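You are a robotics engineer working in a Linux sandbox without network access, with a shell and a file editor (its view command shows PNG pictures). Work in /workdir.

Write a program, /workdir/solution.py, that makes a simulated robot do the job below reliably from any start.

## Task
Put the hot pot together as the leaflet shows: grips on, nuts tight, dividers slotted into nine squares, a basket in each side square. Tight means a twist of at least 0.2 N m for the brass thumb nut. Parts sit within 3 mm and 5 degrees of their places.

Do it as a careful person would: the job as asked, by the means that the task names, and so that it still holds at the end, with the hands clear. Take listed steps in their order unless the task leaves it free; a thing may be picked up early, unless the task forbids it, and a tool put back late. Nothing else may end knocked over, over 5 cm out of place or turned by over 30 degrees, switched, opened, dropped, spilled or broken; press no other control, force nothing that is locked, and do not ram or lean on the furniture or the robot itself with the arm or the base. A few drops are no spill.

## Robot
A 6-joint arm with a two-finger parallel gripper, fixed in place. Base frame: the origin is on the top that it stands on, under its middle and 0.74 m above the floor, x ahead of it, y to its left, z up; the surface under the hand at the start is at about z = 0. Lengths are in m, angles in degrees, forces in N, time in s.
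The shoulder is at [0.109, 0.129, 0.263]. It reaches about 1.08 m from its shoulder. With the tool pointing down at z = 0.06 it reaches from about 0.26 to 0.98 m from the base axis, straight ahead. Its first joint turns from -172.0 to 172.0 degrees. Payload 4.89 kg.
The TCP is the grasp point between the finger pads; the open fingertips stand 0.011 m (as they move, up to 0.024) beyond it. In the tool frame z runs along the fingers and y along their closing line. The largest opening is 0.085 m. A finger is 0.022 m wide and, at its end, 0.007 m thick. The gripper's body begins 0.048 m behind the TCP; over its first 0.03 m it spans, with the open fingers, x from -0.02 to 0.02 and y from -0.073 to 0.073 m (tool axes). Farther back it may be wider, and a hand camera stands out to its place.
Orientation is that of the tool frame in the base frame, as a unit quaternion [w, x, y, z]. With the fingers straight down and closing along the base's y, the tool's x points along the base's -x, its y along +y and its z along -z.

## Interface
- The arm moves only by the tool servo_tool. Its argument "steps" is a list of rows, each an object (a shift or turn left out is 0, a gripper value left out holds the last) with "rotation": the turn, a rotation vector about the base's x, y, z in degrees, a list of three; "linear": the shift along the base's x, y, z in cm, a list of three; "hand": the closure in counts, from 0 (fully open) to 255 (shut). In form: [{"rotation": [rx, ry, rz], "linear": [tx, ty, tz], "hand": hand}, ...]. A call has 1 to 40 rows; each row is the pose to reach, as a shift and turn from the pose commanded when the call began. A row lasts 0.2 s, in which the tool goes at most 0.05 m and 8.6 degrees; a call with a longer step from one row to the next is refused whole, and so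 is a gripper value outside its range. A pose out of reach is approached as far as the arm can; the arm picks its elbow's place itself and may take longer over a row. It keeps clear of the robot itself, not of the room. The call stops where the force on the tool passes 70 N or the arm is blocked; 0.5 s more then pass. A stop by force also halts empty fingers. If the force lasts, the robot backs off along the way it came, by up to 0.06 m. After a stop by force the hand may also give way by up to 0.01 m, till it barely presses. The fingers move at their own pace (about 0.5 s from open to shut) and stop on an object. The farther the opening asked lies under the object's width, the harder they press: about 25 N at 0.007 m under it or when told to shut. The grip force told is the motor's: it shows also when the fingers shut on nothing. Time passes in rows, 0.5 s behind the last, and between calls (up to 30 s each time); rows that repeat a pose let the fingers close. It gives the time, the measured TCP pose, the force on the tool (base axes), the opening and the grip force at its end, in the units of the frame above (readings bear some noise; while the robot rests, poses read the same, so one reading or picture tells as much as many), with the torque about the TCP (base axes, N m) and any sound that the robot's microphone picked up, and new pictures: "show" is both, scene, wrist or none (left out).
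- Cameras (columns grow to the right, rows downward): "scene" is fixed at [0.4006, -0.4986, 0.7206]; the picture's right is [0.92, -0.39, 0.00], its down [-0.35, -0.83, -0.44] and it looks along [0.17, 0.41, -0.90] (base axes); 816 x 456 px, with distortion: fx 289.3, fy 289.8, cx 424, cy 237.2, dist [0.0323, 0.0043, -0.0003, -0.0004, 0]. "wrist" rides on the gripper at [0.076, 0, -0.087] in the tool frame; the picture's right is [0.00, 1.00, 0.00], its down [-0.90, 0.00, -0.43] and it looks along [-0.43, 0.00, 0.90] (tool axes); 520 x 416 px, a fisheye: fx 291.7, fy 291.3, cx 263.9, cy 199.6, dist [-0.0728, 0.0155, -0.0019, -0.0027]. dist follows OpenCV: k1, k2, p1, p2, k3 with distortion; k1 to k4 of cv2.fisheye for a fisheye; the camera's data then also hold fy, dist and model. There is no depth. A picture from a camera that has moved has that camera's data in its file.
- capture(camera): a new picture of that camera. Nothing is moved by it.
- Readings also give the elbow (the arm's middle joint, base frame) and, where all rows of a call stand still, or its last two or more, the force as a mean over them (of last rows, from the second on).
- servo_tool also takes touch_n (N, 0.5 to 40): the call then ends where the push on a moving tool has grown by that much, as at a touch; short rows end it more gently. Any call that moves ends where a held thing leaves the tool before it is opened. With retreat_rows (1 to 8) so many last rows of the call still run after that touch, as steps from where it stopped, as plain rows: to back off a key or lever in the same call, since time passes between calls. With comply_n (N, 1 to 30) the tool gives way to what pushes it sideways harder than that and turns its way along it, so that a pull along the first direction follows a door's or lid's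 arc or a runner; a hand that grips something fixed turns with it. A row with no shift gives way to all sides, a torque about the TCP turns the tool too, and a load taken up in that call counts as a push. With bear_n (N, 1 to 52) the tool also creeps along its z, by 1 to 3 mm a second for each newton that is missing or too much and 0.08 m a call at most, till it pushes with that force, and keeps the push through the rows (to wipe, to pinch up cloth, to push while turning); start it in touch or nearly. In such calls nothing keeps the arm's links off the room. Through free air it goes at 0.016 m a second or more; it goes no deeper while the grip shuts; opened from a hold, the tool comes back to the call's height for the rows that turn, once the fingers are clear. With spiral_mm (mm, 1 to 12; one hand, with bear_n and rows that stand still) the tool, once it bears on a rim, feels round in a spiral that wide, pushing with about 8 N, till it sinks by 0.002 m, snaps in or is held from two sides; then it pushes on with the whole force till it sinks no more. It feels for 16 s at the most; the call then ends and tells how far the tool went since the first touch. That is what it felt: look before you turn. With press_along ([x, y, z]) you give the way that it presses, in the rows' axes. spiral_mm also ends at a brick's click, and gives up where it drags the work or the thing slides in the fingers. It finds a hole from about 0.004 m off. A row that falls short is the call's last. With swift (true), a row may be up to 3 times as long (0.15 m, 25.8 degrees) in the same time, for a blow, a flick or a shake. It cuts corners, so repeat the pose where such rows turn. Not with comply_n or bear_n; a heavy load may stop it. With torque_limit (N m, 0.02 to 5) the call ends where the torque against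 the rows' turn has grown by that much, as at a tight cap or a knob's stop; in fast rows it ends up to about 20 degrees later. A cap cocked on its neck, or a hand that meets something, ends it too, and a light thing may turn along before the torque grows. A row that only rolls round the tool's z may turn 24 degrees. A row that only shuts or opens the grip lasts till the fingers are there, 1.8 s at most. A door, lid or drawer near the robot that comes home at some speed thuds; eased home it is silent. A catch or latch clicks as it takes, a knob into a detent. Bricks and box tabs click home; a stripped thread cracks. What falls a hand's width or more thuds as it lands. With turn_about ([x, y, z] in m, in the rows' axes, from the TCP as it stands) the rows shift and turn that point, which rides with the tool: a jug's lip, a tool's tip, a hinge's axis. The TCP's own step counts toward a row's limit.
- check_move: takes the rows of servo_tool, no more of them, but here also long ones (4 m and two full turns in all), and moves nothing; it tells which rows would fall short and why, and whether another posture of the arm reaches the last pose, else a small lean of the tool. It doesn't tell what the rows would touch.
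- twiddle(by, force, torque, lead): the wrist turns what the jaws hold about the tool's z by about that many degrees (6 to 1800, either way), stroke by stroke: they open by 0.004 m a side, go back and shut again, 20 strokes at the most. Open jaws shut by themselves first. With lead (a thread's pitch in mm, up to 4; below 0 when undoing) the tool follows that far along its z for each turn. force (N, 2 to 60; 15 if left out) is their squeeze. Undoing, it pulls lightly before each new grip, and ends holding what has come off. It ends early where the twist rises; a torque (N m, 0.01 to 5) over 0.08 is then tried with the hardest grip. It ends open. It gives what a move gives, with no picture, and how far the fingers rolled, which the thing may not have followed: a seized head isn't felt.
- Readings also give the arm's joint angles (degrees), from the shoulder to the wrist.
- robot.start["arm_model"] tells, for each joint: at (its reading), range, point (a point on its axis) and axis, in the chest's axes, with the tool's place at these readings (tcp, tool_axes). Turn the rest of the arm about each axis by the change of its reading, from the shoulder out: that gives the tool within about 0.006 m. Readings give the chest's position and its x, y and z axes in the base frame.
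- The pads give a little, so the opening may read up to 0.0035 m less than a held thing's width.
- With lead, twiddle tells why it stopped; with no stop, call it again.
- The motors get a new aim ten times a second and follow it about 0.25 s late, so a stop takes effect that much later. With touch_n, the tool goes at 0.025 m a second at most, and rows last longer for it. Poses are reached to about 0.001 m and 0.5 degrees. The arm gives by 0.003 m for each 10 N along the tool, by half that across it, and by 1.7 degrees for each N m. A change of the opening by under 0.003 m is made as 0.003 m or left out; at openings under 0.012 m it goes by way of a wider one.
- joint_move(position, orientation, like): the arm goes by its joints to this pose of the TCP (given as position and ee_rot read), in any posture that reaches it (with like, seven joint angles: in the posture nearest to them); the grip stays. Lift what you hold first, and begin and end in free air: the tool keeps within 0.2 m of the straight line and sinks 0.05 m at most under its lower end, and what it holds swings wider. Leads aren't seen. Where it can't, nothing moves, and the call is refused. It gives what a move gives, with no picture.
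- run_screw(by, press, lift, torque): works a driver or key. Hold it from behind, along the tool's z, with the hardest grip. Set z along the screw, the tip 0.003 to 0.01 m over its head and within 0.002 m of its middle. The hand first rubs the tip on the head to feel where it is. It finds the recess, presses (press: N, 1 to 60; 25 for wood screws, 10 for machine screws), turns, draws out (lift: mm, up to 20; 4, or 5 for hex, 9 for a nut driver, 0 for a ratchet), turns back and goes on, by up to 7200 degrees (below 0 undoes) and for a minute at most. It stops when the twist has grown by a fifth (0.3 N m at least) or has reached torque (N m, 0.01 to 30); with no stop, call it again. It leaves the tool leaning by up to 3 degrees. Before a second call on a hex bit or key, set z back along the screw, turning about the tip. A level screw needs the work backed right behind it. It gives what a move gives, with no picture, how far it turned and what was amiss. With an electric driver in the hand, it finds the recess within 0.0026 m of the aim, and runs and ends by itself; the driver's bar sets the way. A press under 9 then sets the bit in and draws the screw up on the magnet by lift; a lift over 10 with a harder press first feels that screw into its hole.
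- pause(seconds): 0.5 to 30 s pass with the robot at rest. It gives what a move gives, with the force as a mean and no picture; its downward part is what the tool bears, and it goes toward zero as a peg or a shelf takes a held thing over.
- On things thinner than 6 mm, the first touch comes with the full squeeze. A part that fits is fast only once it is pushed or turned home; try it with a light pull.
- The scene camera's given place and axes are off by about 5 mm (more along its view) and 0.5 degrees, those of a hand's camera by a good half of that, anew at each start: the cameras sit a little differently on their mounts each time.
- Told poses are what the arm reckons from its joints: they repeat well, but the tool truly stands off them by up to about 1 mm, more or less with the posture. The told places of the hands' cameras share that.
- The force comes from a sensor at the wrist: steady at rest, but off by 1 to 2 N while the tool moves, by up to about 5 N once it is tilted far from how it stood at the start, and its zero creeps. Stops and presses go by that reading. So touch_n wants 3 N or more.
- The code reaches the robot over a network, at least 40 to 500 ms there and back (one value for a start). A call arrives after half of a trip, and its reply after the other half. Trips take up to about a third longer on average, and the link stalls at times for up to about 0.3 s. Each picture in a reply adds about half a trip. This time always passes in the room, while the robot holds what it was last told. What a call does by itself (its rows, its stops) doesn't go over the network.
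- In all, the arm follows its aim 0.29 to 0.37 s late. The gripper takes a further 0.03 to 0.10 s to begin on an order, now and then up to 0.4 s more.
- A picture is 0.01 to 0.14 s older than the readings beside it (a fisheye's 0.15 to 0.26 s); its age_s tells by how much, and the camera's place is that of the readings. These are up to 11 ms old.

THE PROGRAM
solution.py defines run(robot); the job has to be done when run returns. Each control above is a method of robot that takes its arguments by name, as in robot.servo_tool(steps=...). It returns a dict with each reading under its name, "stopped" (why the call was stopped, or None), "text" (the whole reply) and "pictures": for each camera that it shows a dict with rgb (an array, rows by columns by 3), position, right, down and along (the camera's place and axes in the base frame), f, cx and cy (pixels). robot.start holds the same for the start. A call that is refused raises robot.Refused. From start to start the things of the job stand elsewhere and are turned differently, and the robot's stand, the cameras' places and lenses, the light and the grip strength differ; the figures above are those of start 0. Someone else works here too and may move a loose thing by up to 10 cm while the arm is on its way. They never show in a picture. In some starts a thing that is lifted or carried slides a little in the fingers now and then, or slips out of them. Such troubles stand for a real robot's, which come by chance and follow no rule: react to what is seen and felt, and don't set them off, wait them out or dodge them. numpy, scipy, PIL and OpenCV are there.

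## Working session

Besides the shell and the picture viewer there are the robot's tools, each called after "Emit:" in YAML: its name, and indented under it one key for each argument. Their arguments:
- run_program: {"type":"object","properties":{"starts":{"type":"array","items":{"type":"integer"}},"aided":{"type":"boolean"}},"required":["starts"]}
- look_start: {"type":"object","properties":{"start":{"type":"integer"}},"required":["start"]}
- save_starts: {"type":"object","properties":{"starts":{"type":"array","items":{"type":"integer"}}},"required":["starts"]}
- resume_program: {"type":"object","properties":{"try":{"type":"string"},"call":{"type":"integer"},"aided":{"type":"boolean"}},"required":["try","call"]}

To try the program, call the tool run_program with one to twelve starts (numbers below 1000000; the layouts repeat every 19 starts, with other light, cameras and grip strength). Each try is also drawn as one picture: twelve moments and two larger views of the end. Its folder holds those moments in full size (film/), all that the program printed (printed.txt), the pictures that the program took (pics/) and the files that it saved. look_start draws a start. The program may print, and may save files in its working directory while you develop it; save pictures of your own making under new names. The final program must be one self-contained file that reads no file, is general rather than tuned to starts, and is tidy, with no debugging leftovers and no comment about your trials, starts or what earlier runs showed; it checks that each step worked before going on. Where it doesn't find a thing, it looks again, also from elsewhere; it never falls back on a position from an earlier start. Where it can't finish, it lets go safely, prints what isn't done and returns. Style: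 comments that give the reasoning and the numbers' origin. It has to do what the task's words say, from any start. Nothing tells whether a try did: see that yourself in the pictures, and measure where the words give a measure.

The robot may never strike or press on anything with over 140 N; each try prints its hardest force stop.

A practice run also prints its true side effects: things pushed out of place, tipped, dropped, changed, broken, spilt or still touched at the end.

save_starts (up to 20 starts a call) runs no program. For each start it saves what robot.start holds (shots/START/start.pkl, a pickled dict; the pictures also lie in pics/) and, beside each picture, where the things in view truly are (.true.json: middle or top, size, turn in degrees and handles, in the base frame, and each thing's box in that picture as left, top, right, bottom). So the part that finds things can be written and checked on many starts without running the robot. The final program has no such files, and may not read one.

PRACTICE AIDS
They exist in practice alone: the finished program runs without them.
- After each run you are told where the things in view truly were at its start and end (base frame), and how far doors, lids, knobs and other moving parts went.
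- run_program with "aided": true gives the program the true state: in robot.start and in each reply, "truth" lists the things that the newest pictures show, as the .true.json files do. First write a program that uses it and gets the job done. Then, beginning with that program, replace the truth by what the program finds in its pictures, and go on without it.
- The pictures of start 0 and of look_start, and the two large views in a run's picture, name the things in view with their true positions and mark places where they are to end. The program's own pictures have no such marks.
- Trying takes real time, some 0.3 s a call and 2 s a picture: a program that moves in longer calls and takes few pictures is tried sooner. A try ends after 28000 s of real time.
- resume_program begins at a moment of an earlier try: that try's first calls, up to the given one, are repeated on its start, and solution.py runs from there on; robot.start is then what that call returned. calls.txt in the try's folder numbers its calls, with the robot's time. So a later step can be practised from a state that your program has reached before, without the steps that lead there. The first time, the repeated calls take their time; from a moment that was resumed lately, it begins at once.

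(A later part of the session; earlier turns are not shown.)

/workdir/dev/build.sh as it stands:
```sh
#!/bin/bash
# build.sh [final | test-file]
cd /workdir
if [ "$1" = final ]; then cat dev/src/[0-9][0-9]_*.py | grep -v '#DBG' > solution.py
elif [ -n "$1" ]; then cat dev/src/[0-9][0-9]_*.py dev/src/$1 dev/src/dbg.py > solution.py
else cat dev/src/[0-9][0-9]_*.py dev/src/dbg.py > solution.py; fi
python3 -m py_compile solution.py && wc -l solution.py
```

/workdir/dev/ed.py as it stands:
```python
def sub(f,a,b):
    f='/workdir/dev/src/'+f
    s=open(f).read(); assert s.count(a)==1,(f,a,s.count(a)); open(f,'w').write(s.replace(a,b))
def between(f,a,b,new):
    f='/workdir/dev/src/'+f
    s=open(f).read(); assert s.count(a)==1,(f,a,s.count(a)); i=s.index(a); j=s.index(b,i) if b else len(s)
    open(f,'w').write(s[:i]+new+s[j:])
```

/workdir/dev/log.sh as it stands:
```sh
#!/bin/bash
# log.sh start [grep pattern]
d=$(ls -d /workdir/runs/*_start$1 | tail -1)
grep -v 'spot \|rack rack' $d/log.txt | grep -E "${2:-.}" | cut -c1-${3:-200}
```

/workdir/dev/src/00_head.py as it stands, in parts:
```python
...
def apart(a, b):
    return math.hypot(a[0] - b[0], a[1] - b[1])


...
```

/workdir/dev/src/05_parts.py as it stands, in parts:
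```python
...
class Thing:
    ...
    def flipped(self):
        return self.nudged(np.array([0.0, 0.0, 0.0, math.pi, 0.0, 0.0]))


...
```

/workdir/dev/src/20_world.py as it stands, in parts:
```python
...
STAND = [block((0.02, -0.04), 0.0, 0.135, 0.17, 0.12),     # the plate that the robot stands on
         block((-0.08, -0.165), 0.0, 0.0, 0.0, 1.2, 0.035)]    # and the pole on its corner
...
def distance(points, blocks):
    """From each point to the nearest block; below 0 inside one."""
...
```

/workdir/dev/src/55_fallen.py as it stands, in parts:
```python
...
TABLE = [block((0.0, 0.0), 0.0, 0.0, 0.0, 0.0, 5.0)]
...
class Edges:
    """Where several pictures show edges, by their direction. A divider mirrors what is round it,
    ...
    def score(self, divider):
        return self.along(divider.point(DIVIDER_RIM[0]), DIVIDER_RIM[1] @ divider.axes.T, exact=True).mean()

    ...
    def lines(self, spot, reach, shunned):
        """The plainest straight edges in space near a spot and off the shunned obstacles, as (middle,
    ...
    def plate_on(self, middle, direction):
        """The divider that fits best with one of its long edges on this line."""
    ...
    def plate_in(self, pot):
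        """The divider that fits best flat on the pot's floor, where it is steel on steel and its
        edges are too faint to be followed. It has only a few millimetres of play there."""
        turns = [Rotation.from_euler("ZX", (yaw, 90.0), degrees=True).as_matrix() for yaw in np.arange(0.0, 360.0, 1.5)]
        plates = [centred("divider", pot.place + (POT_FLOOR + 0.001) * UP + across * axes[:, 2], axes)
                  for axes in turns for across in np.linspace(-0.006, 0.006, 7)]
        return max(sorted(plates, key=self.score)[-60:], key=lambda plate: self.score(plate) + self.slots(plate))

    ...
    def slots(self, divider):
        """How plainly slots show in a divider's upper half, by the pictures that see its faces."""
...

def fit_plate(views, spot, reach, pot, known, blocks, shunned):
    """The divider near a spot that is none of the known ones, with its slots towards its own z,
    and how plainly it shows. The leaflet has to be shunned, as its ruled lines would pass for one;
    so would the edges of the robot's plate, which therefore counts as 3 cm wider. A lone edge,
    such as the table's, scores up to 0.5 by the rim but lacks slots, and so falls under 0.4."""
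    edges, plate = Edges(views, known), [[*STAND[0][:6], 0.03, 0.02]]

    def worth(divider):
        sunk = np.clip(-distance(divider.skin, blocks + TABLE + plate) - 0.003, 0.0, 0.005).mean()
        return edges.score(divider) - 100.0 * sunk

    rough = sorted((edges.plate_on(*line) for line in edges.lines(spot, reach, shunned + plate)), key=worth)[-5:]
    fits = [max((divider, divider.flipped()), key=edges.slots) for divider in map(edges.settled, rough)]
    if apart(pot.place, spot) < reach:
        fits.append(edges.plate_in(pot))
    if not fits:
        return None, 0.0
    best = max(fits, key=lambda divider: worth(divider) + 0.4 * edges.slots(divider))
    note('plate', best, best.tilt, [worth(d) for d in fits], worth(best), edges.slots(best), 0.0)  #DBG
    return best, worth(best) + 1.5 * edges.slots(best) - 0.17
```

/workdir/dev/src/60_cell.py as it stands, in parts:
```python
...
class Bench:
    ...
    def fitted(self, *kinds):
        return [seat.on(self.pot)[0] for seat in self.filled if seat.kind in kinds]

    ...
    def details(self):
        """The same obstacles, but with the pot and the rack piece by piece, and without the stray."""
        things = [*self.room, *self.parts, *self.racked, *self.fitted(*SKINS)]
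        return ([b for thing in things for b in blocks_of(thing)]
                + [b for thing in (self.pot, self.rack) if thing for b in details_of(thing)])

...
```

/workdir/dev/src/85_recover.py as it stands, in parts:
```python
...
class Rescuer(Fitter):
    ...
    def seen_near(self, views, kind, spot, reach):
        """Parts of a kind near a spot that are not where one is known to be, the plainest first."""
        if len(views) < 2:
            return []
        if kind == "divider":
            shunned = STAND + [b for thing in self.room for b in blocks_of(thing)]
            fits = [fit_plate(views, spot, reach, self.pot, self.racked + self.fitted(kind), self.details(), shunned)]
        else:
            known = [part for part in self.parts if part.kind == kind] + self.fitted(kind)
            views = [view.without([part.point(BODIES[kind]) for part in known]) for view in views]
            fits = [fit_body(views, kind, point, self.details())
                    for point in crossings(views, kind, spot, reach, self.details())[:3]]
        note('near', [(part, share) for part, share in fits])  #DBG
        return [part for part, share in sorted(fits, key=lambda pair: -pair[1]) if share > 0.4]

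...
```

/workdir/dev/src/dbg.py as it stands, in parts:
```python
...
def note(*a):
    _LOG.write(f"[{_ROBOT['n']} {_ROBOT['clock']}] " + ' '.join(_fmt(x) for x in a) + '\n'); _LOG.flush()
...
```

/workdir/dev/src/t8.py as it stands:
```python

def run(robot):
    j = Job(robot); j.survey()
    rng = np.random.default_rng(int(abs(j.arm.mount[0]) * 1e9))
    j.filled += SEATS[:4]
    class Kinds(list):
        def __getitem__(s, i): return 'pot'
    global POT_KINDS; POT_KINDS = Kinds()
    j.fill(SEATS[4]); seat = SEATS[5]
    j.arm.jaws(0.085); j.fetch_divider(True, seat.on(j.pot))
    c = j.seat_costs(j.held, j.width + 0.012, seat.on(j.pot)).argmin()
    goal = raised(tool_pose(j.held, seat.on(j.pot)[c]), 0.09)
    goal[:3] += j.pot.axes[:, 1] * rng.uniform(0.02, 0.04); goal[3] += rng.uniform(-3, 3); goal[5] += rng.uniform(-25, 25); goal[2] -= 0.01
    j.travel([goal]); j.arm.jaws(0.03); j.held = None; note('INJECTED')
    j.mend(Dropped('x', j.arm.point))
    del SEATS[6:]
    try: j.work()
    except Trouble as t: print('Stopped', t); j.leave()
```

View /workdir/v/a.png

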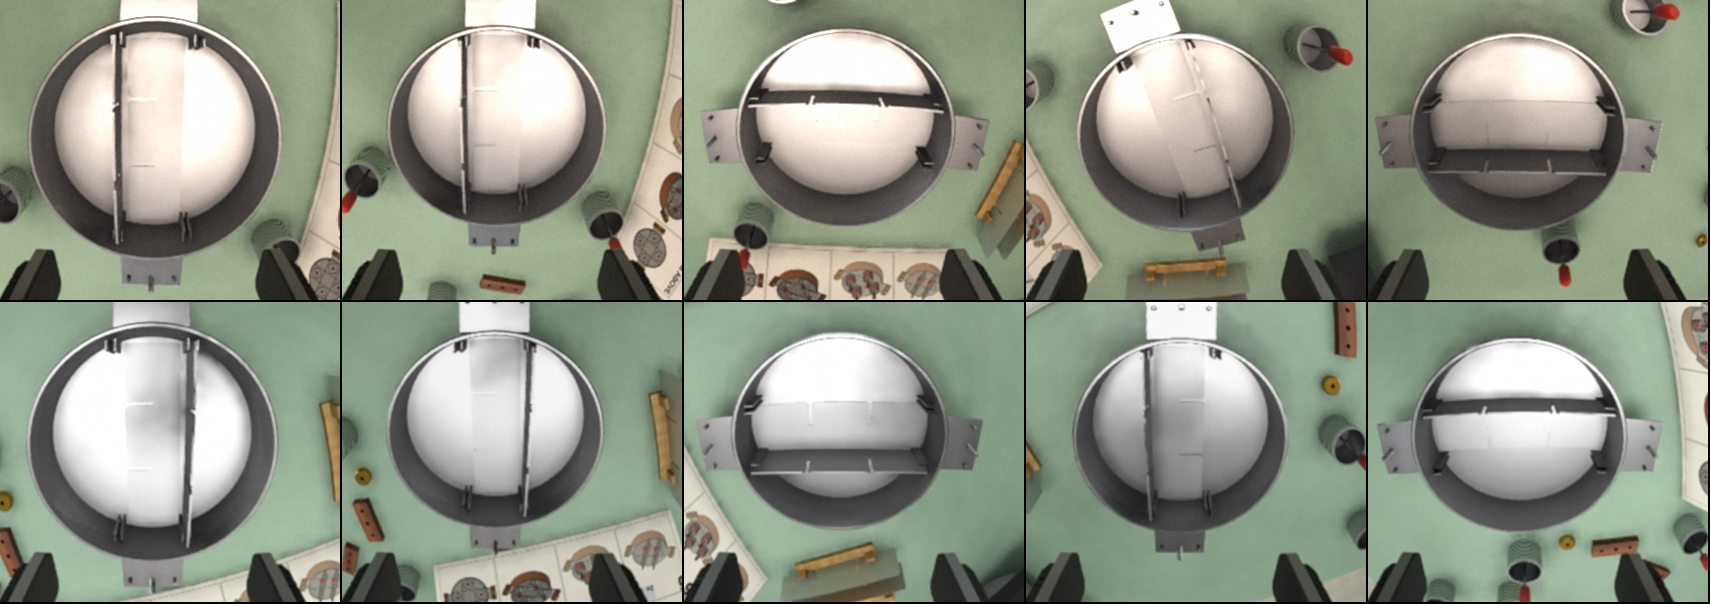

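```bash
cd /workdir/dev; cat > e7.py <<'E'
from ed import *
f='55_fallen.py'
between(f,'''def fit_plate(''',None,'''def fit_plates(views, spot, reach, pot, known, blocks, shunned):
    """Guesses at a divider near a spot that is none of the known ones, with its slots towards its
    own z, and how plainly each shows (0.4 counts). The leaflet has to be shunned, as its ruled
    lines would pass for one; so would the edges of the robot's plate, which counts as 3 cm wider.
    So do the table's edges and the wall's foot from afar, but a look from close by, with its short
    reach, asks for slots: those score over 0.2 on a divider and under 0.07 on anything else."""
    edges, plate = Edges(views, known), [[*STAND[0][:6], 0.03, 0.02]]

    def worth(divider):
        sunk = np.clip(-distance(divider.skin, blocks + TABLE + plate) - 0.003, 0.0, 0.005).mean()
        return edges.score(divider) - 100.0 * sunk

    guesses = []
    rough = sorted((edges.plate_on(*line) for line in edges.lines(spot, reach, shunned + plate)), key=worth)[-5:]
    if rough:
        best = max(map(edges.settled, rough), key=worth)
        best = max((best, best.flipped()), key=edges.slots)
        note('plate', best, best.tilt, [worth(d) for d in rough], worth(best), edges.slots(best), 0.0)  #DBG
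        if worth(best) > 0.4 and (edges.slots(best) > 0.12 or reach > 0.1):
            guesses.append((best, worth(best) + edges.slots(best)))
    if apart(pot.place, spot) < reach:
        flat = edges.plate_in(pot)
        note('inpot', flat, edges.score(flat), edges.slots(flat))  #DBG
        guesses.append((flat, 0.3 + edges.slots(flat)))
    return guesses


''')
sub('85_recover.py','fits = [fit_plate(views, spot, reach, self.pot, self.racked + self.fitted(kind), self.details(), shunned)]','fits = fit_plates(views, spot, reach, self.pot, self.racked + self.fitted(kind), self.details(), shunned)')
E
python3 e7.py; ./build.sh t8.py
```

```text
2643 solution.py
```

Emit:
run_program:
  starts: [17,5]
  aided: true

```text
start 17: the program ran to its end; ended at 708 s after 253 calls; force stops 0; side effects: none; picture: runs/054_start17/film.png
truly, at the start (base frame, m): hot pot middle [0.305, -0.45, 0.042], turned -90.0 degrees; divider middle [0.41, -0.084, 0.039], turned -13.0 degrees; divider middle [0.401, -0.124, 0.039], turned -13.0 degrees; divider middle [0.393, -0.163, 0.039], turned -13.0 degrees; divider middle [0.384, -0.202, 0.039], turned -13.0 degrees; dipping basket middle [0.46, -0.578, 0.055], turned 1.0 degrees; dipping basket middle [0.459, -0.842, 0.055], turned -35.0 degrees; dipping basket middle [0.135, -0.514, 0.055], turned -48.0 degrees; dipping basket middle [0.211, -0.785, 0.055], turned -65.0 degrees; wooden grip middle [0.324, -0.758, 0.007], turned 76.0 degrees; wooden grip middle [0.366, -0.949, 0.007], turned -68.0 degrees; brass thumb nut middle [0.305, -0.849, 0.007], turned 55.0 degrees; brass thumb nut middle [0.106, -0.799, 0.007], turned 121.0 degrees
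truly, at the end (base frame, m): hot pot middle [0.305, -0.45, 0.042], turned -90.0 degrees; divider middle [0.269, -0.451, 0.033], turned 90.0 degrees; divider middle [0.341, -0.45, 0.033], turned -90.0 degrees; divider middle [0.393, -0.164, 0.039], turned -12.0 degrees; divider middle [0.384, -0.203, 0.039], turned -12.0 degrees; dipping basket middle [0.46, -0.578, 0.055], turned 1.0 degrees; dipping basket middle [0.459, -0.842, 0.055], turned -35.0 degrees; dipping basket middle [0.135, -0.514, 0.055], turned -48.0 degrees; dipping basket middle [0.211, -0.785, 0.055], turned -65.0 degrees; wooden grip middle [0.324, -0.758, 0.007], turned 76.0 degrees; wooden grip middle [0.366, -0.949, 0.007], turned -68.0 degrees; brass thumb nut middle [0.305, -0.849, 0.007], turned 55.0 degrees; brass thumb nut middle [0.106, -0.799, 0.007], turned 121.0 degrees; leaflet middle [0.612, -0.466, 0.133], turned -92.0 degrees; divider rack middle [0.397, -0.144, 0.014], turned -102.0 degrees

start 5: the program ran to its end; ended at 678 s after 245 calls; force stops 0; side effects: none; picture: runs/054_start5/film.png
truly, at the start (base frame, m): hot pot middle [0.541, -0.202, 0.042], turned 27.0 degrees; divider middle [0.344, 0.094, 0.039], turned 50.0 degrees; divider middle [0.374, 0.068, 0.039], turned 50.0 degrees; divider middle [0.404, 0.042, 0.039], turned 50.0 degrees; divider middle [0.435, 0.016, 0.039], turned 50.0 degrees; dipping basket middle [0.643, -0.389, 0.055], turned 133.0 degrees; dipping basket middle [0.871, -0.219, 0.055], turned -169.0 degrees; dipping basket middle [0.549, -0.556, 0.055], turned 23.0 degrees; dipping basket middle [0.671, -0.493, 0.055], turned -6.0 degrees; wooden grip middle [0.893, -0.333, 0.007], turned -90.0 degrees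; wooden grip middle [0.773, -0.312, 0.007], turned 123.0 degrees; brass thumb nut middle [0.791, -0.522, 0.007], turned -145.0 degrees; brass thumb nut middle [0.692, -0.338, 0.007], turned 13.0 degrees
truly, at the end (base frame, m): hot pot middle [0.541, -0.202, 0.042], turned 27.0 degrees; divider middle [0.525, -0.171, 0.033], turned 27.0 degrees; divider middle [0.558, -0.234, 0.033], turned 27.0 degrees; divider middle [0.404, 0.042, 0.039], turned 49.0 degrees; divider middle [0.435, 0.016, 0.039], turned 49.0 degrees; dipping basket middle [0.643, -0.389, 0.055], turned 133.0 degrees; dipping basket middle [0.871, -0.219, 0.055], turned -169.0 degrees; dipping basket middle [0.549, -0.556, 0.055], turned 23.0 degrees; dipping basket middle [0.671, -0.493, 0.055], turned -6.0 degrees; wooden grip middle [0.893, -0.333, 0.007], turned -90.0 degrees; wooden grip middle [0.773, -0.312, 0.007], turned 123.0 degrees; brass thumb nut middle [0.791, -0.522, 0.007], turned -145.0 degrees; brass thumb nut middle [0.692, -0.338, 0.007], turned 13.0 degrees; leaflet middle [0.741, 0.037, 0.133], turned -46.0 degrees; divider rack middle [0.389, 0.055, 0.014], turned -40.0 degrees
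```

```bash
cd /workdir/dev; ./build.sh; ls ../runs/054_start5 | head -20
```

```text
2625 solution.py
calls.pkl
calls.txt
film
film.png
log.txt
pics
printed.txt
solution.py
state128.pkl
state163.pkl
state95.pkl
```

Emit:
run_program:
  starts: [67,68,69,70,71,72,73,74,75,76,77,78]

```text
start 67: the program ran to its end; ended at 1414 s after 465 calls; force stops 0; side effects: none; picture: runs/055_start67/film.png
truly, at the start (base frame, m): hot pot middle [0.564, -0.165, 0.042], turned -117.0 degrees; divider middle [0.327, 0.089, 0.039], turned 83.0 degrees; divider middle [0.366, 0.085, 0.039], turned 83.0 degrees; divider middle [0.406, 0.08, 0.039], turned 83.0 degrees; divider middle [0.446, 0.075, 0.039], turned 83.0 degrees; dipping basket middle [0.598, -0.507, 0.055], turned -2.0 degrees; dipping basket middle [0.762, -0.635, 0.055], turned -25.0 degrees; dipping basket middle [0.921, -0.305, 0.055], turned 56.0 degrees; dipping basket middle [0.731, -0.294, 0.055], turned -20.0 degrees; wooden grip middle [0.82, -0.244, 0.007], turned -172.0 degrees; wooden grip middle [0.714, -0.439, 0.007], turned 34.0 degrees; brass thumb nut middle [1.004, -0.384, 0.007], turned -78.0 degrees; brass thumb nut middle [0.843, -0.343, 0.007], turned -155.0 degrees
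truly, at the end (base frame, m): hot pot middle [0.561, -0.163, 0.042], turned -118.0 degrees; divider middle [0.529, -0.147, 0.033], turned 62.0 degrees; divider middle [0.593, -0.18, 0.033], turned 62.0 degrees; divider middle [0.578, -0.132, 0.033], turned -28.0 degrees; divider middle [0.544, -0.195, 0.033], turned -27.0 degrees; dipping basket middle [0.498, -0.129, 0.059], turned 30.0 degrees; dipping basket middle [0.626, -0.197, 0.059], turned -8.0 degrees; dipping basket middle [0.527, -0.227, 0.059], turned 44.0 degrees; dipping basket middle [0.595, -0.098, 0.059], turned -4.0 degrees; wooden grip middle [0.63, -0.033, 0.065], turned 63.0 degrees; wooden grip middle [0.493, -0.293, 0.065], turned 63.0 degrees; brass thumb nut middle [0.494, -0.293, 0.079], turned -98.0 degrees; brass thumb nut middle [0.629, -0.034, 0.079], turned -141.0 degrees; leaflet middle [0.882, -0.034, 0.133], turned -46.0 degrees; divider rack middle [0.385, 0.082, 0.014], turned -7.0 degrees
Setback: the hand met something on its way down to the grip

start 68: the program ran to its end; ended at 1547 s after 521 calls; force stops 0; side effects: none; picture: runs/055_start68/film.png
truly, at the start (base frame, m): hot pot middle [0.561, -0.169, 0.042], turned 59.0 degrees; divider middle [0.328, 0.05, 0.039], turned 53.0 degrees; divider middle [0.36, 0.026, 0.039], turned 53.0 degrees; divider middle [0.392, 0.002, 0.039], turned 53.0 degrees; divider middle [0.424, -0.022, 0.039], turned 53.0 degrees; dipping basket middle [0.718, -0.611, 0.055], turned -124.0 degrees; dipping basket middle [0.793, -0.442, 0.055], turned 141.0 degrees; dipping basket middle [0.81, -0.301, 0.055], turned -34.0 degrees; dipping basket middle [0.588, -0.446, 0.055], turned -49.0 degrees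; wooden grip middle [0.981, -0.302, 0.007], turned -32.0 degrees; wooden grip middle [0.871, -0.363, 0.007], turned 175.0 degrees; brass thumb nut middle [0.866, -0.465, 0.007], turned 89.0 degrees; brass thumb nut middle [0.648, -0.347, 0.007], turned 48.0 degrees
truly, at the end (base frame, m): hot pot middle [0.559, -0.168, 0.042], turned 59.0 degrees; divider middle [0.589, -0.186, 0.033], turned 59.0 degrees; divider middle [0.528, -0.149, 0.033], turned 59.0 degrees; divider middle [0.539, -0.198, 0.033], turned -31.0 degrees; divider middle [0.578, -0.137, 0.033], turned 149.0 degrees; dipping basket middle [0.622, -0.204, 0.059], turned -96.0 degrees; dipping basket middle [0.496, -0.129, 0.059], turned 155.0 degrees; dipping basket middle [0.597, -0.104, 0.059], turned -20.0 degrees; dipping basket middle [0.521, -0.231, 0.059], turned -36.0 degrees; wooden grip middle [0.483, -0.292, 0.065], turned 59.0 degrees; wooden grip middle [0.635, -0.043, 0.065], turned -121.0 degrees; brass thumb nut middle [0.483, -0.292, 0.079], turned 77.0 degrees; brass thumb nut middle [0.634, -0.043, 0.079], turned 67.0 degrees; leaflet middle [0.82, -0.005, 0.133], turned -46.0 degrees; divider rack middle [0.377, 0.013, 0.014], turned -36.0 degrees
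Setback: it slipped out of the fingers

start 69: the program ran to its end; ended at 1427 s after 469 calls; force stops 0; side effects: none; picture: runs/055_start69/film.png
truly, at the start (base frame, m): 
truly, at the end (base frame, m): hot pot middle [0.296, -0.409, 0.042], turned 16.0 degrees; divider middle [0.287, -0.374, 0.033], turned 16.0 degrees; divider middle [0.306, -0.443, 0.033], turned 16.0 degrees; divider middle [0.262, -0.419, 0.033], turned -74.0 degrees; divider middle [0.331, -0.399, 0.033], turned 106.0 degrees; dipping basket middle [0.225, -0.429, 0.059], turned 23.0 degrees; dipping basket middle [0.367, -0.389, 0.059], turned -165.0 degrees; dipping basket middle [0.315, -0.48, 0.059], turned 44.0 degrees; dipping basket middle [0.277, -0.338, 0.059], turned 34.0 degrees; wooden grip middle [0.156, -0.448, 0.065], turned -164.0 degrees; wooden grip middle [0.437, -0.37, 0.065], turned -164.0 degrees; brass thumb nut middle [0.155, -0.448, 0.079], turned -100.0 degrees; brass thumb nut middle [0.437, -0.37, 0.079], turned 127.0 degrees; leaflet middle [0.611, -0.457, 0.133], turned -92.0 degrees; divider rack middle [0.363, -0.145, 0.014], turned -87.0 degrees
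Setback: it slipped out of the fingers

start 70: the program ran to its end; ended at 1446 s after 476 calls; force stops 0; side effects: none; picture: runs/055_start70/film.png
truly, at the start (base frame, m): hot pot middle [0.309, -0.487, 0.042], turned -175.0 degrees; divider middle [0.261, -0.105, 0.039], turned 24.0 degrees; divider middle [0.277, -0.142, 0.039], turned 24.0 degrees; divider middle [0.294, -0.178, 0.039], turned 24.0 degrees; divider middle [0.31, -0.215, 0.039], turned 24.0 degrees; dipping basket middle [0.287, -0.782, 0.055], turned 91.0 degrees; dipping basket middle [0.149, -0.704, 0.055], turned -44.0 degrees; dipping basket middle [0.297, -0.683, 0.055], turned 116.0 degrees; dipping basket middle [0.388, -0.908, 0.055], turned -175.0 degrees; wooden grip middle [0.195, -0.841, 0.007], turned 37.0 degrees; wooden grip middle [0.492, -0.836, 0.007], turned -4.0 degrees; brass thumb nut middle [0.484, -0.716, 0.007], turned 93.0 degrees; brass thumb nut middle [0.39, -0.679, 0.007], turned 154.0 degrees
truly, at the end (base frame, m): hot pot middle [0.309, -0.485, 0.042], turned -175.0 degrees; divider middle [0.306, -0.449, 0.033], turned 5.0 degrees; divider middle [0.313, -0.52, 0.033], turned 5.0 degrees; divider middle [0.273, -0.488, 0.033], turned -85.0 degrees; divider middle [0.345, -0.482, 0.033], turned 95.0 degrees; dipping basket middle [0.235, -0.491, 0.059], turned 95.0 degrees; dipping basket middle [0.381, -0.478, 0.059], turned -24.0 degrees; dipping basket middle [0.303, -0.411, 0.059], turned 120.0 degrees; dipping basket middle [0.315, -0.558, 0.059], turned -170.0 degrees; wooden grip middle [0.164, -0.497, 0.065], turned 5.0 degrees; wooden grip middle [0.455, -0.472, 0.065], turned 5.0 degrees; brass thumb nut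 middle [0.163, -0.498, 0.079], turned 60.0 degrees; brass thumb nut middle [0.454, -0.472, 0.079], turned 163.0 degrees; leaflet middle [0.612, -0.395, 0.133], turned -87.0 degrees
Setback: the jaws shut to 0.0 mm, which is no grip

start 71: the program ran to its end; ended at 1382 s after 456 calls; force stops 0; side effects: none; picture: runs/055_start71/film.png
truly, at the start (base frame, m): hot pot middle [0.606, 0.189, 0.042], turned -136.0 degrees; divider middle [0.805, 0.515, 0.039], turned -21.0 degrees; divider middle [0.791, 0.477, 0.039], turned -21.0 degrees; divider middle [0.777, 0.44, 0.039], turned -21.0 degrees; divider middle [0.762, 0.402, 0.039], turned -21.0 degrees; dipping basket middle [0.467, 0.33, 0.055], turned -132.0 degrees; dipping basket middle [0.551, -0.178, 0.055], turned 119.0 degrees; dipping basket middle [0.558, -0.074, 0.055], turned 42.0 degrees; dipping basket middle [0.311, -0.12, 0.055], turned 56.0 degrees; wooden grip middle [0.267, -0.236, 0.007], turned -122.0 degrees; wooden grip middle [0.406, 0.012, 0.007], turned -141.0 degrees; brass thumb nut middle [0.258, 0.155, 0.007], turned 161.0 degrees; brass thumb nut middle [0.488, 0.023, 0.007], turned 99.0 degrees; leaflet middle [0.812, 0.052, 0.133], turned -136.0 degrees; divider rack middle [0.784, 0.459, 0.014], turned -111.0 degrees
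truly, at the end (base frame, m): hot pot middle [0.604, 0.19, 0.042], turned -137.0 degrees; divider middle [0.58, 0.217, 0.033], turned -137.0 degrees; divider middle [0.629, 0.164, 0.033], turned -137.0 degrees; divider middle [0.578, 0.165, 0.033], turned -47.0 degrees; divider middle [0.631, 0.214, 0.033], turned -48.0 degrees; dipping basket middle [0.553, 0.244, 0.059], turned -149.0 degrees; dipping basket middle [0.653, 0.136, 0.059], turned 146.0 degrees; dipping basket middle [0.658, 0.24, 0.059], turned 70.0 degrees; dipping basket middle [0.551, 0.139, 0.059], turned 98.0 degrees; wooden grip middle [0.497, 0.09, 0.065], turned 43.0 degrees; wooden grip middle [0.711, 0.289, 0.065], turned -137.0 degrees; brass thumb nut middle [0.711, 0.289, 0.079], turned 139.0 degrees; brass thumb nut middle [0.497, 0.091, 0.079], turned 107.0 degrees; leaflet middle [0.812, 0.052, 0.133], turned -136.0 degrees; divider rack middle [0.784, 0.458, 0.014], turned -111.0 degrees

start 72: the program ran to its end; ended at 1304 s after 428 calls; force stops 0; side effects: none; picture: runs/055_start72/film.png
truly, at the start (base frame, m): 
truly, at the end (base frame, m): hot pot middle [0.33, -0.441, 0.042], turned -90.0 degrees; divider middle [0.367, -0.441, 0.033], turned -90.0 degrees; divider middle [0.294, -0.442, 0.033], turned -89.0 degrees; divider middle [0.33, -0.477, 0.033], turned 0.0 degrees; divider middle [0.33, -0.406, 0.033], turned 0.0 degrees; dipping basket middle [0.33, -0.368, 0.059], turned 36.0 degrees; dipping basket middle [0.403, -0.441, 0.059], turned 18.0 degrees; dipping basket middle [0.256, -0.442, 0.059], turned -86.0 degrees; dipping basket middle [0.331, -0.515, 0.059], turned 126.0 degrees; wooden grip middle [0.329, -0.295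, 0.065], turned 91.0 degrees; wooden grip middle [0.331, -0.587, 0.065], turned 90.0 degrees; brass thumb nut middle [0.331, -0.587, 0.079], turned 115.0 degrees; brass thumb nut middle [0.329, -0.295, 0.079], turned -109.0 degrees; leaflet middle [0.599, -0.448, 0.133], turned -92.0 degrees; divider rack middle [0.33, -0.126, 0.014], turned -88.0 degrees

start 73: the program ran to its end; ended at 1292 s after 453 calls; force stops 0; side effects: none; picture: runs/055_start73/film.png
truly, at the start (base frame, m): hot pot middle [0.204, 0.557, 0.042], turned -170.0 degrees; divider middle [0.295, 0.946, 0.039], turned -3.0 degrees; divider middle [0.293, 0.906, 0.039], turned -3.0 degrees; divider middle [0.291, 0.866, 0.039], turned -3.0 degrees; divider middle [0.289, 0.826, 0.039], turned -3.0 degrees; dipping basket middle [0.308, 0.072, 0.055], turned -171.0 degrees; dipping basket middle [0.126, 0.347, 0.055], turned 104.0 degrees; dipping basket middle [0.442, 0.437, 0.055], turned -107.0 degrees; dipping basket middle [0.232, 0.259, 0.055], turned -6.0 degrees; wooden grip middle [0.468, 0.115, 0.007], turned -124.0 degrees; wooden grip middle [0.326, 0.322, 0.007], turned 41.0 degrees; brass thumb nut middle [0.398, 0.345, 0.007], turned -118.0 degrees; brass thumb nut middle [0.291, 0.18, 0.007], turned -177.0 degrees; leaflet middle [0.613, 0.539, 0.133], turned -91.0 degrees
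truly, at the end (base frame, m): hot pot middle [0.203, 0.555, 0.042], turned -170.0 degrees; divider middle [0.21, 0.52, 0.033], turned 10.0 degrees; divider middle [0.197, 0.591, 0.033], turned 10.0 degrees; divider middle [0.168, 0.55, 0.033], turned -80.0 degrees; divider middle [0.239, 0.562, 0.033], turned -80.0 degrees; dipping basket middle [0.216, 0.484, 0.059], turned -115.0 degrees; dipping basket middle [0.189, 0.629, 0.059], turned 99.0 degrees; dipping basket middle [0.277, 0.569, 0.059], turned -82.0 degrees; dipping basket middle [0.132, 0.542, 0.059], turned 20.0 degrees; wooden grip middle [0.347, 0.58, 0.065], turned 10.0 degrees; wooden grip middle [0.06, 0.529, 0.065], turned 10.0 degrees; brass thumb nut middle [0.059, 0.53, 0.079], turned -83.0 degrees; brass thumb nut middle [0.347, 0.581, 0.079], turned -156.0 degrees; leaflet middle [0.613, 0.539, 0.133], turned -91.0 degrees

start 74: the program ran to its end; ended at 1312 s after 432 calls; force stops 0; side effects: none; picture: runs/055_start74/film.png
truly, at the start (base frame, m): hot pot middle [0.305, -0.45, 0.042], turned -90.0 degrees; divider middle [0.41, -0.084, 0.039], turned -13.0 degrees; divider middle [0.402, -0.123, 0.039], turned -13.0 degrees; divider middle [0.393, -0.162, 0.039], turned -13.0 degrees; divider middle [0.384, -0.201, 0.039], turned -13.0 degrees; dipping basket middle [0.46, -0.578, 0.055], turned 1.0 degrees; dipping basket middle [0.459, -0.842, 0.055], turned -35.0 degrees; dipping basket middle [0.135, -0.514, 0.055], turned -48.0 degrees; dipping basket middle [0.211, -0.785, 0.055], turned -65.0 degrees; wooden grip middle [0.324, -0.758, 0.007], turned 76.0 degrees; wooden grip middle [0.366, -0.949, 0.007], turned -68.0 degrees; brass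 thumb nut middle [0.305, -0.849, 0.007], turned 55.0 degrees; brass thumb nut middle [0.106, -0.799, 0.007], turned 121.0 degrees
truly, at the end (base frame, m): hot pot middle [0.304, -0.448, 0.042], turned -91.0 degrees; divider middle [0.34, -0.448, 0.033], turned -91.0 degrees; divider middle [0.268, -0.447, 0.033], turned -91.0 degrees; divider middle [0.304, -0.484, 0.033], turned -1.0 degrees; divider middle [0.305, -0.412, 0.033], turned 0.0 degrees; dipping basket middle [0.231, -0.447, 0.059], turned -15.0 degrees; dipping basket middle [0.377, -0.448, 0.059], turned -21.0 degrees; dipping basket middle [0.304, -0.523, 0.059], turned -34.0 degrees; dipping basket middle [0.304, -0.375, 0.059], turned -36.0 degrees; wooden grip middle [0.305, -0.301, 0.065], turned 89.0 degrees; wooden grip middle [0.303, -0.594, 0.065], turned 89.0 degrees; brass thumb nut middle [0.305, -0.302, 0.079], turned 53.0 degrees; brass thumb nut middle [0.303, -0.594, 0.079], turned 124.0 degrees; leaflet middle [0.612, -0.466, 0.133], turned -92.0 degrees; divider rack middle [0.397, -0.143, 0.014], turned -102.0 degrees

start 75: the program ran to its end; ended at 1444 s after 482 calls; force stops 0; side effects: none; picture: runs/055_start75/film.png
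truly, at the start (base frame, m): 
truly, at the end (base frame, m): hot pot middle [0.344, -0.47, 0.042], turned -91.0 degrees; divider middle [0.38, -0.47, 0.033], turned -91.0 degrees; divider middle [0.308, -0.469, 0.033], turned -91.0 degrees; divider middle [0.343, -0.505, 0.033], turned -1.0 degrees; divider middle [0.344, -0.434, 0.033], turned -1.0 degrees; dipping basket middle [0.417, -0.47, 0.059], turned 0.0 degrees; dipping basket middle [0.272, -0.468, 0.059], turned 86.0 degrees; dipping basket middle [0.343, -0.543, 0.059], turned 49.0 degrees; dipping basket middle [0.343, -0.397, 0.059], turned -3.0 degrees; wooden grip middle [0.345, -0.323, 0.065], turned -91.0 degrees; wooden grip middle [0.341, -0.616, 0.065], turned -91.0 degrees; brass thumb nut middle [0.342, -0.616, 0.079], turned -5.0 degrees; brass thumb nut middle [0.345, -0.324, 0.079], turned 97.0 degrees; leaflet middle [0.589, -0.496, 0.133], turned -94.0 degrees; divider rack middle [0.306, -0.168, 0.014], turned -111.0 degrees
Setback: the jaws shut to 0.0 mm, which is no nut

start 76: the program ran to its end; ended at 1305 s after 439 calls; force stops 0; side effects: none; picture: runs/055_start76/film.png
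truly, at the start (base frame, m): hot pot middle [0.58, -0.306, 0.042], turned -180.0 degrees; divider middle [0.917, -0.213, 0.039], turned -102.0 degrees; divider middle [0.878, -0.205, 0.039], turned -102.0 degrees; divider middle [0.839, -0.196, 0.039], turned -102.0 degrees; divider middle [0.8, -0.187, 0.039], turned -102.0 degrees; dipping basket middle [0.574, -0.111, 0.055], turned 140.0 degrees; dipping basket middle [0.094, -0.444, 0.055], turned -120.0 degrees; dipping basket middle [0.324, -0.289, 0.055], turned -45.0 degrees; dipping basket middle [0.225, -0.304, 0.055], turned 6.0 degrees; wooden grip middle [0.234, -0.521, 0.007], turned 116.0 degrees; wooden grip middle [0.415, -0.047, 0.007], turned 61.0 degrees; brass thumb nut middle [0.365, -0.425, 0.007], turned -165.0 degrees; brass thumb nut middle [0.283, -0.404, 0.007], turned -81.0 degrees; leaflet middle [0.567, -0.599, 0.133], turned -175.0 degrees
truly, at the end (base frame, m): hot pot middle [0.58, -0.304, 0.042], turned 179.0 degrees; divider middle [0.579, -0.34, 0.033], turned 179.0 degrees; divider middle [0.58, -0.268, 0.033], turned 179.0 degrees; divider middle [0.615, -0.305, 0.033], turned -91.0 degrees; divider middle [0.544, -0.303, 0.033], turned -91.0 degrees; dipping basket middle [0.653, -0.303, 0.059], turned 124.0 degrees; dipping basket middle [0.505, -0.302, 0.059], turned -75.0 degrees; dipping basket middle [0.579, -0.378, 0.059], turned -31.0 degrees; dipping basket middle [0.581, -0.231, 0.059], turned 49.0 degrees; wooden grip middle [0.433, -0.302, 0.065], turned 179.0 degrees; wooden grip middle [0.725, -0.305, 0.065], turned -1.0 degrees; brass thumb nut middle [0.434, -0.302, 0.079], turned -161.0 degrees; brass thumb nut middle [0.726, -0.305, 0.079], turned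 -64.0 degrees; leaflet middle [0.567, -0.599, 0.133], turned -175.0 degrees; divider rack middle [0.859, -0.2, 0.014], turned 168.0 degrees

start 77: the program ran to its end; ended at 1279 s after 435 calls; force stops 0; side effects: none; picture: runs/055_start77/film.png
truly, at the start (base frame, m): 
truly, at the end (base frame, m): hot pot middle [0.338, -0.547, 0.042], turned -101.0 degrees; divider middle [0.373, -0.554, 0.033], turned -101.0 degrees; divider middle [0.303, -0.54, 0.033], turned -101.0 degrees; divider middle [0.331, -0.583, 0.033], turned -11.0 degrees; divider middle [0.344, -0.512, 0.033], turned -11.0 degrees; dipping basket middle [0.267, -0.534, 0.059], turned 48.0 degrees; dipping basket middle [0.352, -0.474, 0.059], turned 17.0 degrees; dipping basket middle [0.324, -0.618, 0.059], turned -32.0 degrees; dipping basket middle [0.409, -0.561, 0.059], turned -160.0 degrees; wooden grip middle [0.31, -0.691, 0.065], turned 78.0 degrees; wooden grip middle [0.365, -0.404, 0.065], turned 79.0 degrees; brass thumb nut middle [0.366, -0.404, 0.079], turned -13.0 degrees; brass thumb nut middle [0.31, -0.691, 0.079], turned -122.0 degrees; leaflet middle [0.622, -0.431, 0.133], turned -90.0 degrees; divider rack middle [0.27, -0.243, 0.014], turned -88.0 degrees

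start 78: the program ran to its end; ended at 1608 s after 520 calls; force stops 0; side effects: none; picture: runs/055_start78/film.png
truly, at the start (base frame, m): hot pot middle [0.506, -0.242, 0.042], turned 139.0 degrees; divider middle [0.414, 0.172, 0.039], turned 9.0 degrees; divider middle [0.42, 0.133, 0.039], turned 9.0 degrees; divider middle [0.426, 0.093, 0.039], turned 9.0 degrees; divider middle [0.433, 0.054, 0.039], turned 9.0 degrees; dipping basket middle [0.929, -0.562, 0.055], turned 63.0 degrees; dipping basket middle [0.742, -0.217, 0.055], turned 68.0 degrees; dipping basket middle [1.034, -0.293, 0.055], turned 139.0 degrees; dipping basket middle [0.709, -0.469, 0.055], turned -64.0 degrees; wooden grip middle [0.924, -0.305, 0.007], turned -98.0 degrees; wooden grip middle [0.71, -0.337, 0.007], turned 121.0 degrees; brass thumb nut middle [0.799, -0.408, 0.007], turned -180.0 degrees; brass thumb nut middle [0.819, -0.478, 0.007], turned 134.0 degrees; leaflet middle [0.871, -0.036, 0.133], turned -45.0 degrees; divider rack middle [0.423, 0.113, 0.014], turned -81.0 degrees
truly, at the end (base frame, m): hot pot middle [0.506, -0.24, 0.042], turned 139.0 degrees; divider middle [0.483, -0.268, 0.033], turned -41.0 degrees; divider middle [0.53, -0.213, 0.033], turned -41.0 degrees; divider middle [0.48, -0.217, 0.033], turned 49.0 degrees; divider middle [0.534, -0.264, 0.033], turned 49.0 degrees; dipping basket middle [0.943, -0.669, 0.027], turned 7.0 degrees; dipping basket middle [0.452, -0.192, 0.059], turned 58.0 degrees; dipping basket middle [1.034, -0.293, 0.055], turned 139.0 degrees; dipping basket middle [0.458, -0.295, 0.059], turned -60.0 degrees; wooden grip middle [0.616, -0.336, 0.065], turned -41.0 degrees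; wooden grip middle [0.396, -0.144, 0.065], turned 139.0 degrees; brass thumb nut middle [0.616, -0.336, 0.079], turned 179.0 degrees; brass thumb nut middle [0.396, -0.144, 0.079], turned 133.0 degrees
Setback: it slipped out of the fingers
Setback: the hand cannot get at the basket where it lies
Setback: the hand cannot get at the basket where it lies
Setback: the hand cannot get at the basket where it lies
Setback: the hand cannot get at the basket where it lies
Setback: the hand cannot get at the basket where it lies
Setback: the hand cannot get at the basket where it lies
Setback: the hand cannot get at the basket where it lies
Setback: the hand cannot get at the basket where it lies
Stopped: too many setbacks. Not done: basket, basket.
```

```bash
cd /workdir/dev; ./log.sh 78 "." 210 | sed -n '/slipped/,$p' | head -50; ./log.sh 78 "." 210 | grep -B14 -m1 slipped; ls ../runs/055_start78
```

```text
[394 1244.4] TROUBLE it slipped out of the fingers
[394 1244.4] == basket True None
[395 1246.0] == basket False [ 0.9214 -0.5616  0.212 ]
[398 1253.2] pot pot with two grips[506.5,-239.5,0.0 yaw -220.90 tilt -0.0,-0.0] 1 [-0.2378 -0.1096  0.0433]
[406 1273.5] body basket[934.6,-615.6,27.3 yaw 11.62 tilt 0.1,57.3] 88.21 3 ((0 88) (58 127) (-9 88) (13 88) (-5 88) (-4 88))
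[406 1273.5] near ((basket[934.6,-615.6,27.3 yaw 11.62 tilt 0.1,57.3] 0.9792))
[408 1279.9] body basket[935.5,-615.4,27.4 yaw 11.41 tilt 0.1,57.3] 88.44 4 ((3 88) (86 131) (-5 88) (23 88) (-1 88) (1 88))
[408 1279.9] body basket[935.5,-615.5,27.4 yaw 11.42 tilt 0.1,57.3] 88.48 4 ((4 88) (86 130) (-3 88) (24 88) (0 88) (2 88))
[408 1279.9] near ((basket[935.5,-615.4,27.4 yaw 11.41 tilt 0.1,57.3] 0.9531) (basket[935.5,-615.5,27.4 yaw 11.42 tilt 0.1,57.3] 0.9531))
[408 1279.9] located basket[935.5,-615.4,27.4 yaw 11.41 tilt 0.1,57.3] 88.44
[408 1279.9] TROUBLE the hand cannot get at the basket where it lies
[408 1279.9] == basket True [ 0.9484 -0.7095  0.03  ]
[408 1279.9] == basket False [ 0.9484 -0.7095  0.03  ]
[411 1289.1] pot pot with two grips[506.9,-239.4,0.1 yaw -220.90 tilt -0.0,-0.0] 1 [0.3178 0.0969 0.0792]
[422 1319.9] body basket[934.2,-616.2,27.5 yaw 11.89 tilt 0.1,57.3] 88.32 3 ((120 26) (78 165) (3 88) (6 88) (6 88) (8 88))
[422 1319.9] near ((basket[934.2,-616.2,27.5 yaw 11.89 tilt 0.1,57.3] 0.8958))
[424 1325.9] body basket[935.2,-615.7,27.1 yaw 11.75 tilt 0.1,57.3] 88.84 4 ((20 89) (68 122) (12 89) (27 88) (16 89) (18 89))
[424 1325.9] body basket[935.4,-615.7,27.1 yaw 4.20 tilt -0.1,57.3] 88.87 4 ((21 89) (70 122) (14 89) (28 88) (17 89) (19 89))
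[424 1325.9] near ((basket[935.2,-615.7,27.1 yaw 11.75 tilt 0.1,57.3] 0.9688) (basket[935.4,-615.7,27.1 yaw 4.20 tilt -0.1,57.3] 0.9688))
[424 1325.9] located basket[935.2,-615.7,27.1 yaw 11.75 tilt 0.1,57.3] 88.84
[424 1325.9] TROUBLE the hand cannot get at the basket where it lies
[424 1325.9] == basket True [ 0.9492 -0.7096  0.0291]
[424 1325.9] == basket False [ 0.9492 -0.7096  0.0291]
[427 1335.7] pot pot with two grips[506.8,-239.5,0.2 yaw -220.90 tilt -0.0,-0.0] 1 [-0.02   -0.0915  0.1607]
[438 1366.6] body basket[934.1,-616.1,27.4 yaw 4.38 tilt -0.1,57.3] 88.52 3 ((122 26) (77 162) (-1 89) (4 88) (3 88) (5 88))
[438 1366.6] near ((basket[934.1,-616.1,27.4 yaw 4.38 tilt -0.1,57.3] 0.9375))
[440 1372.7] body basket[934.2,-616.1,27.4 yaw 11.92 tilt 0.1,57.3] 88.89 4 ((10 89) (70 121) (3 89) (17 88) (6 89) (8 89))
[440 1372.7] body basket[934.3,-616.1,27.4 yaw 4.38 tilt -0.1,57.3] 88.91 4 ((11 89) (70 120) (5 89) (19 88) (8 89) (9 89))
[440 1372.7] near ((basket[934.2,-616.1,27.4 yaw 11.92 tilt 0.1,57.3] 0.9531) (basket[934.3,-616.1,27.4 yaw 4.38 tilt -0.1,57.3] 0.9531))
[440 1372.7] located basket[934.2,-616.1,27.4 yaw 11.92 tilt 0.1,57.3] 88.89
[440 1372.7] TROUBLE the hand cannot get at the basket where it lies
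[440 1372.7] == basket True [ 0.9487 -0.71    0.0293]
[440 1372.7] == basket False [ 0.9487 -0.71    0.0293]
[443 1382.3] pot pot with two grips[506.8,-239.5,0.0 yaw -220.82 tilt -0.0,-0.0] 1 [-0.024  -0.0701  0.0204]
[454 1414.5] body basket[932.0,-616.6,27.3 yaw 12.55 tilt 0.1,57.3] 88.2 3 ((10 88) (81 157) (2 88) (6 88) (6 88) (9 88))
[454 1414.5] near ((basket[932.0,-616.6,27.3 yaw 12.55 tilt 0.1,57.3] 0.9167))
[456 1420.7] body basket[933.8,-616.2,27.4 yaw 12.09 tilt 0.1,57.3] 88.75 4 ((14 89) (74 117) (8 89) (24 88) (10 89) (12 89))
[456 1420.7] near ((basket[933.8,-616.2,27.4 yaw 12.09 tilt 0.1,57.3] 0.9375))
[456 1420.7] located basket[933.8,-616.2,27.4 yaw 12.09 tilt 0.1,57.3] 88.75
[456 1420.7] TROUBLE the hand cannot get at the basket where it lies
[456 1420.7] == basket True [ 0.9489 -0.7099  0.0295]
[456 1420.7] == basket False [ 0.9489 -0.7099  0.0295]
[459 1429.5] pot pot with two grips[507.0,-239.4,0.1 yaw -220.91 tilt -0.0,-0.0] 1 [0.1665 0.1888 0.109 ]
[470 1461.6] body basket[933.2,-616.4,27.3 yaw 12.22 tilt 0.1,57.3] 88.33 3 ((9 88) (83 165) (0 88) (5 88) (4 88) (6 88))
[470 1461.6] near ((basket[933.2,-616.4,27.3 yaw 12.22 tilt 0.1,57.3] 0.9375))
[472 1467.7] body basket[933.1,-616.4,27.1 yaw 12.35 tilt 0.1,57.3] 88.72 4 ((13 89) (66 116) (6 89) (20 89) (9 89) (12 89))
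[472 1467.7] body basket[933.1,-616.4,27.1 yaw 12.37 tilt 0.1,57.3] 88.76 4 ((15 89) (69 121) (7 89) (21 89) (10 89) (13 89))
[472 1467.7] near ((basket[933.1,-616.4,27.1 yaw 12.35 tilt 0.1,57.3] 0.9219) (basket[933.1,-616.4,27.1 yaw 12.37 tilt 0.1,57.3] 0.9219))
[472 1467.7] located basket[933.1,-616.4,27.1 yaw 12.35 tilt 0.1,57.3] 88.72
[472 1467.7] TROUBLE the hand cannot get at the basket where it lies
[363 1170.0] pot pot with two grips[507.1,-238.9,0.1 yaw -220.86 tilt -0.0,0.0] 0.875 [0.4333 0.6351 0.056 ]
[368 1184.9]   STOP servo_tool stopped in row 39: touch (0.4594 -0.2949 0.1089) (-0.5 0 0.2) 0.0161
[368 1184.9] lowered -0.294 (-0.5 0 0.2)
[368 1184.9] aside 0.4965
[371 1189.6] pot pot with two grips[506.9,-239.2,0.0 yaw -221.04 tilt -0.0,0.0] 0.7761 [-0.1985 -0.3315  0.0425]
[371 1189.6] sits basket 0.9167 [-0.2882  0.232   0.0162]
[371 1189.6] == basket False None
[377 1203.9] pot pot with two grips[506.8,-239.4,0.1 yaw -220.85 tilt -0.0,-0.0] 1 [-0.0717 -0.162   0.0593]
[383 1223.9] hover basket[929.9,-561.3,0.1 yaw -169.91 tilt -0.0,-0.0] 0.7321 [ 5.22 -6.01  0.05]
[386 1228.5] hover basket[929.8,-561.3,0.1 yaw -180.00 tilt -0.0,-0.0] 0.8522 [-0.0928  0.0222  0.0644]
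[392 1241.2] shut 0.0152 0.0155 25.7 [   0.92   -0.56    0.1  -179.89  -44.92    0.33] (1.6 1.2 -0.3)
[392 1241.2] grasp basket[929.8,-561.3,0.0 yaw 0.00 tilt 0.0,0.0] 180 -45
[393 1242.4] load basket 0 [0.2267 0.2358 0.227 ] -0.002696 0.6
[394 1244.4]   STOP servo_tool stopped in row 6: the held thing left the tool (0.9218 -0.562 0.212) (1 2.2 -0.7) 0
[394 1244.4] TROUBLE it slipped out of the fingers
calls.pkl
calls.txt
film
film.png
log.txt
pics
printed.txt
solution.py
state408.pkl
state424.pkl
state440.pkl
state456.pkl
state472.pkl
state488.pkl
state504.pkl
state520.pkl
```

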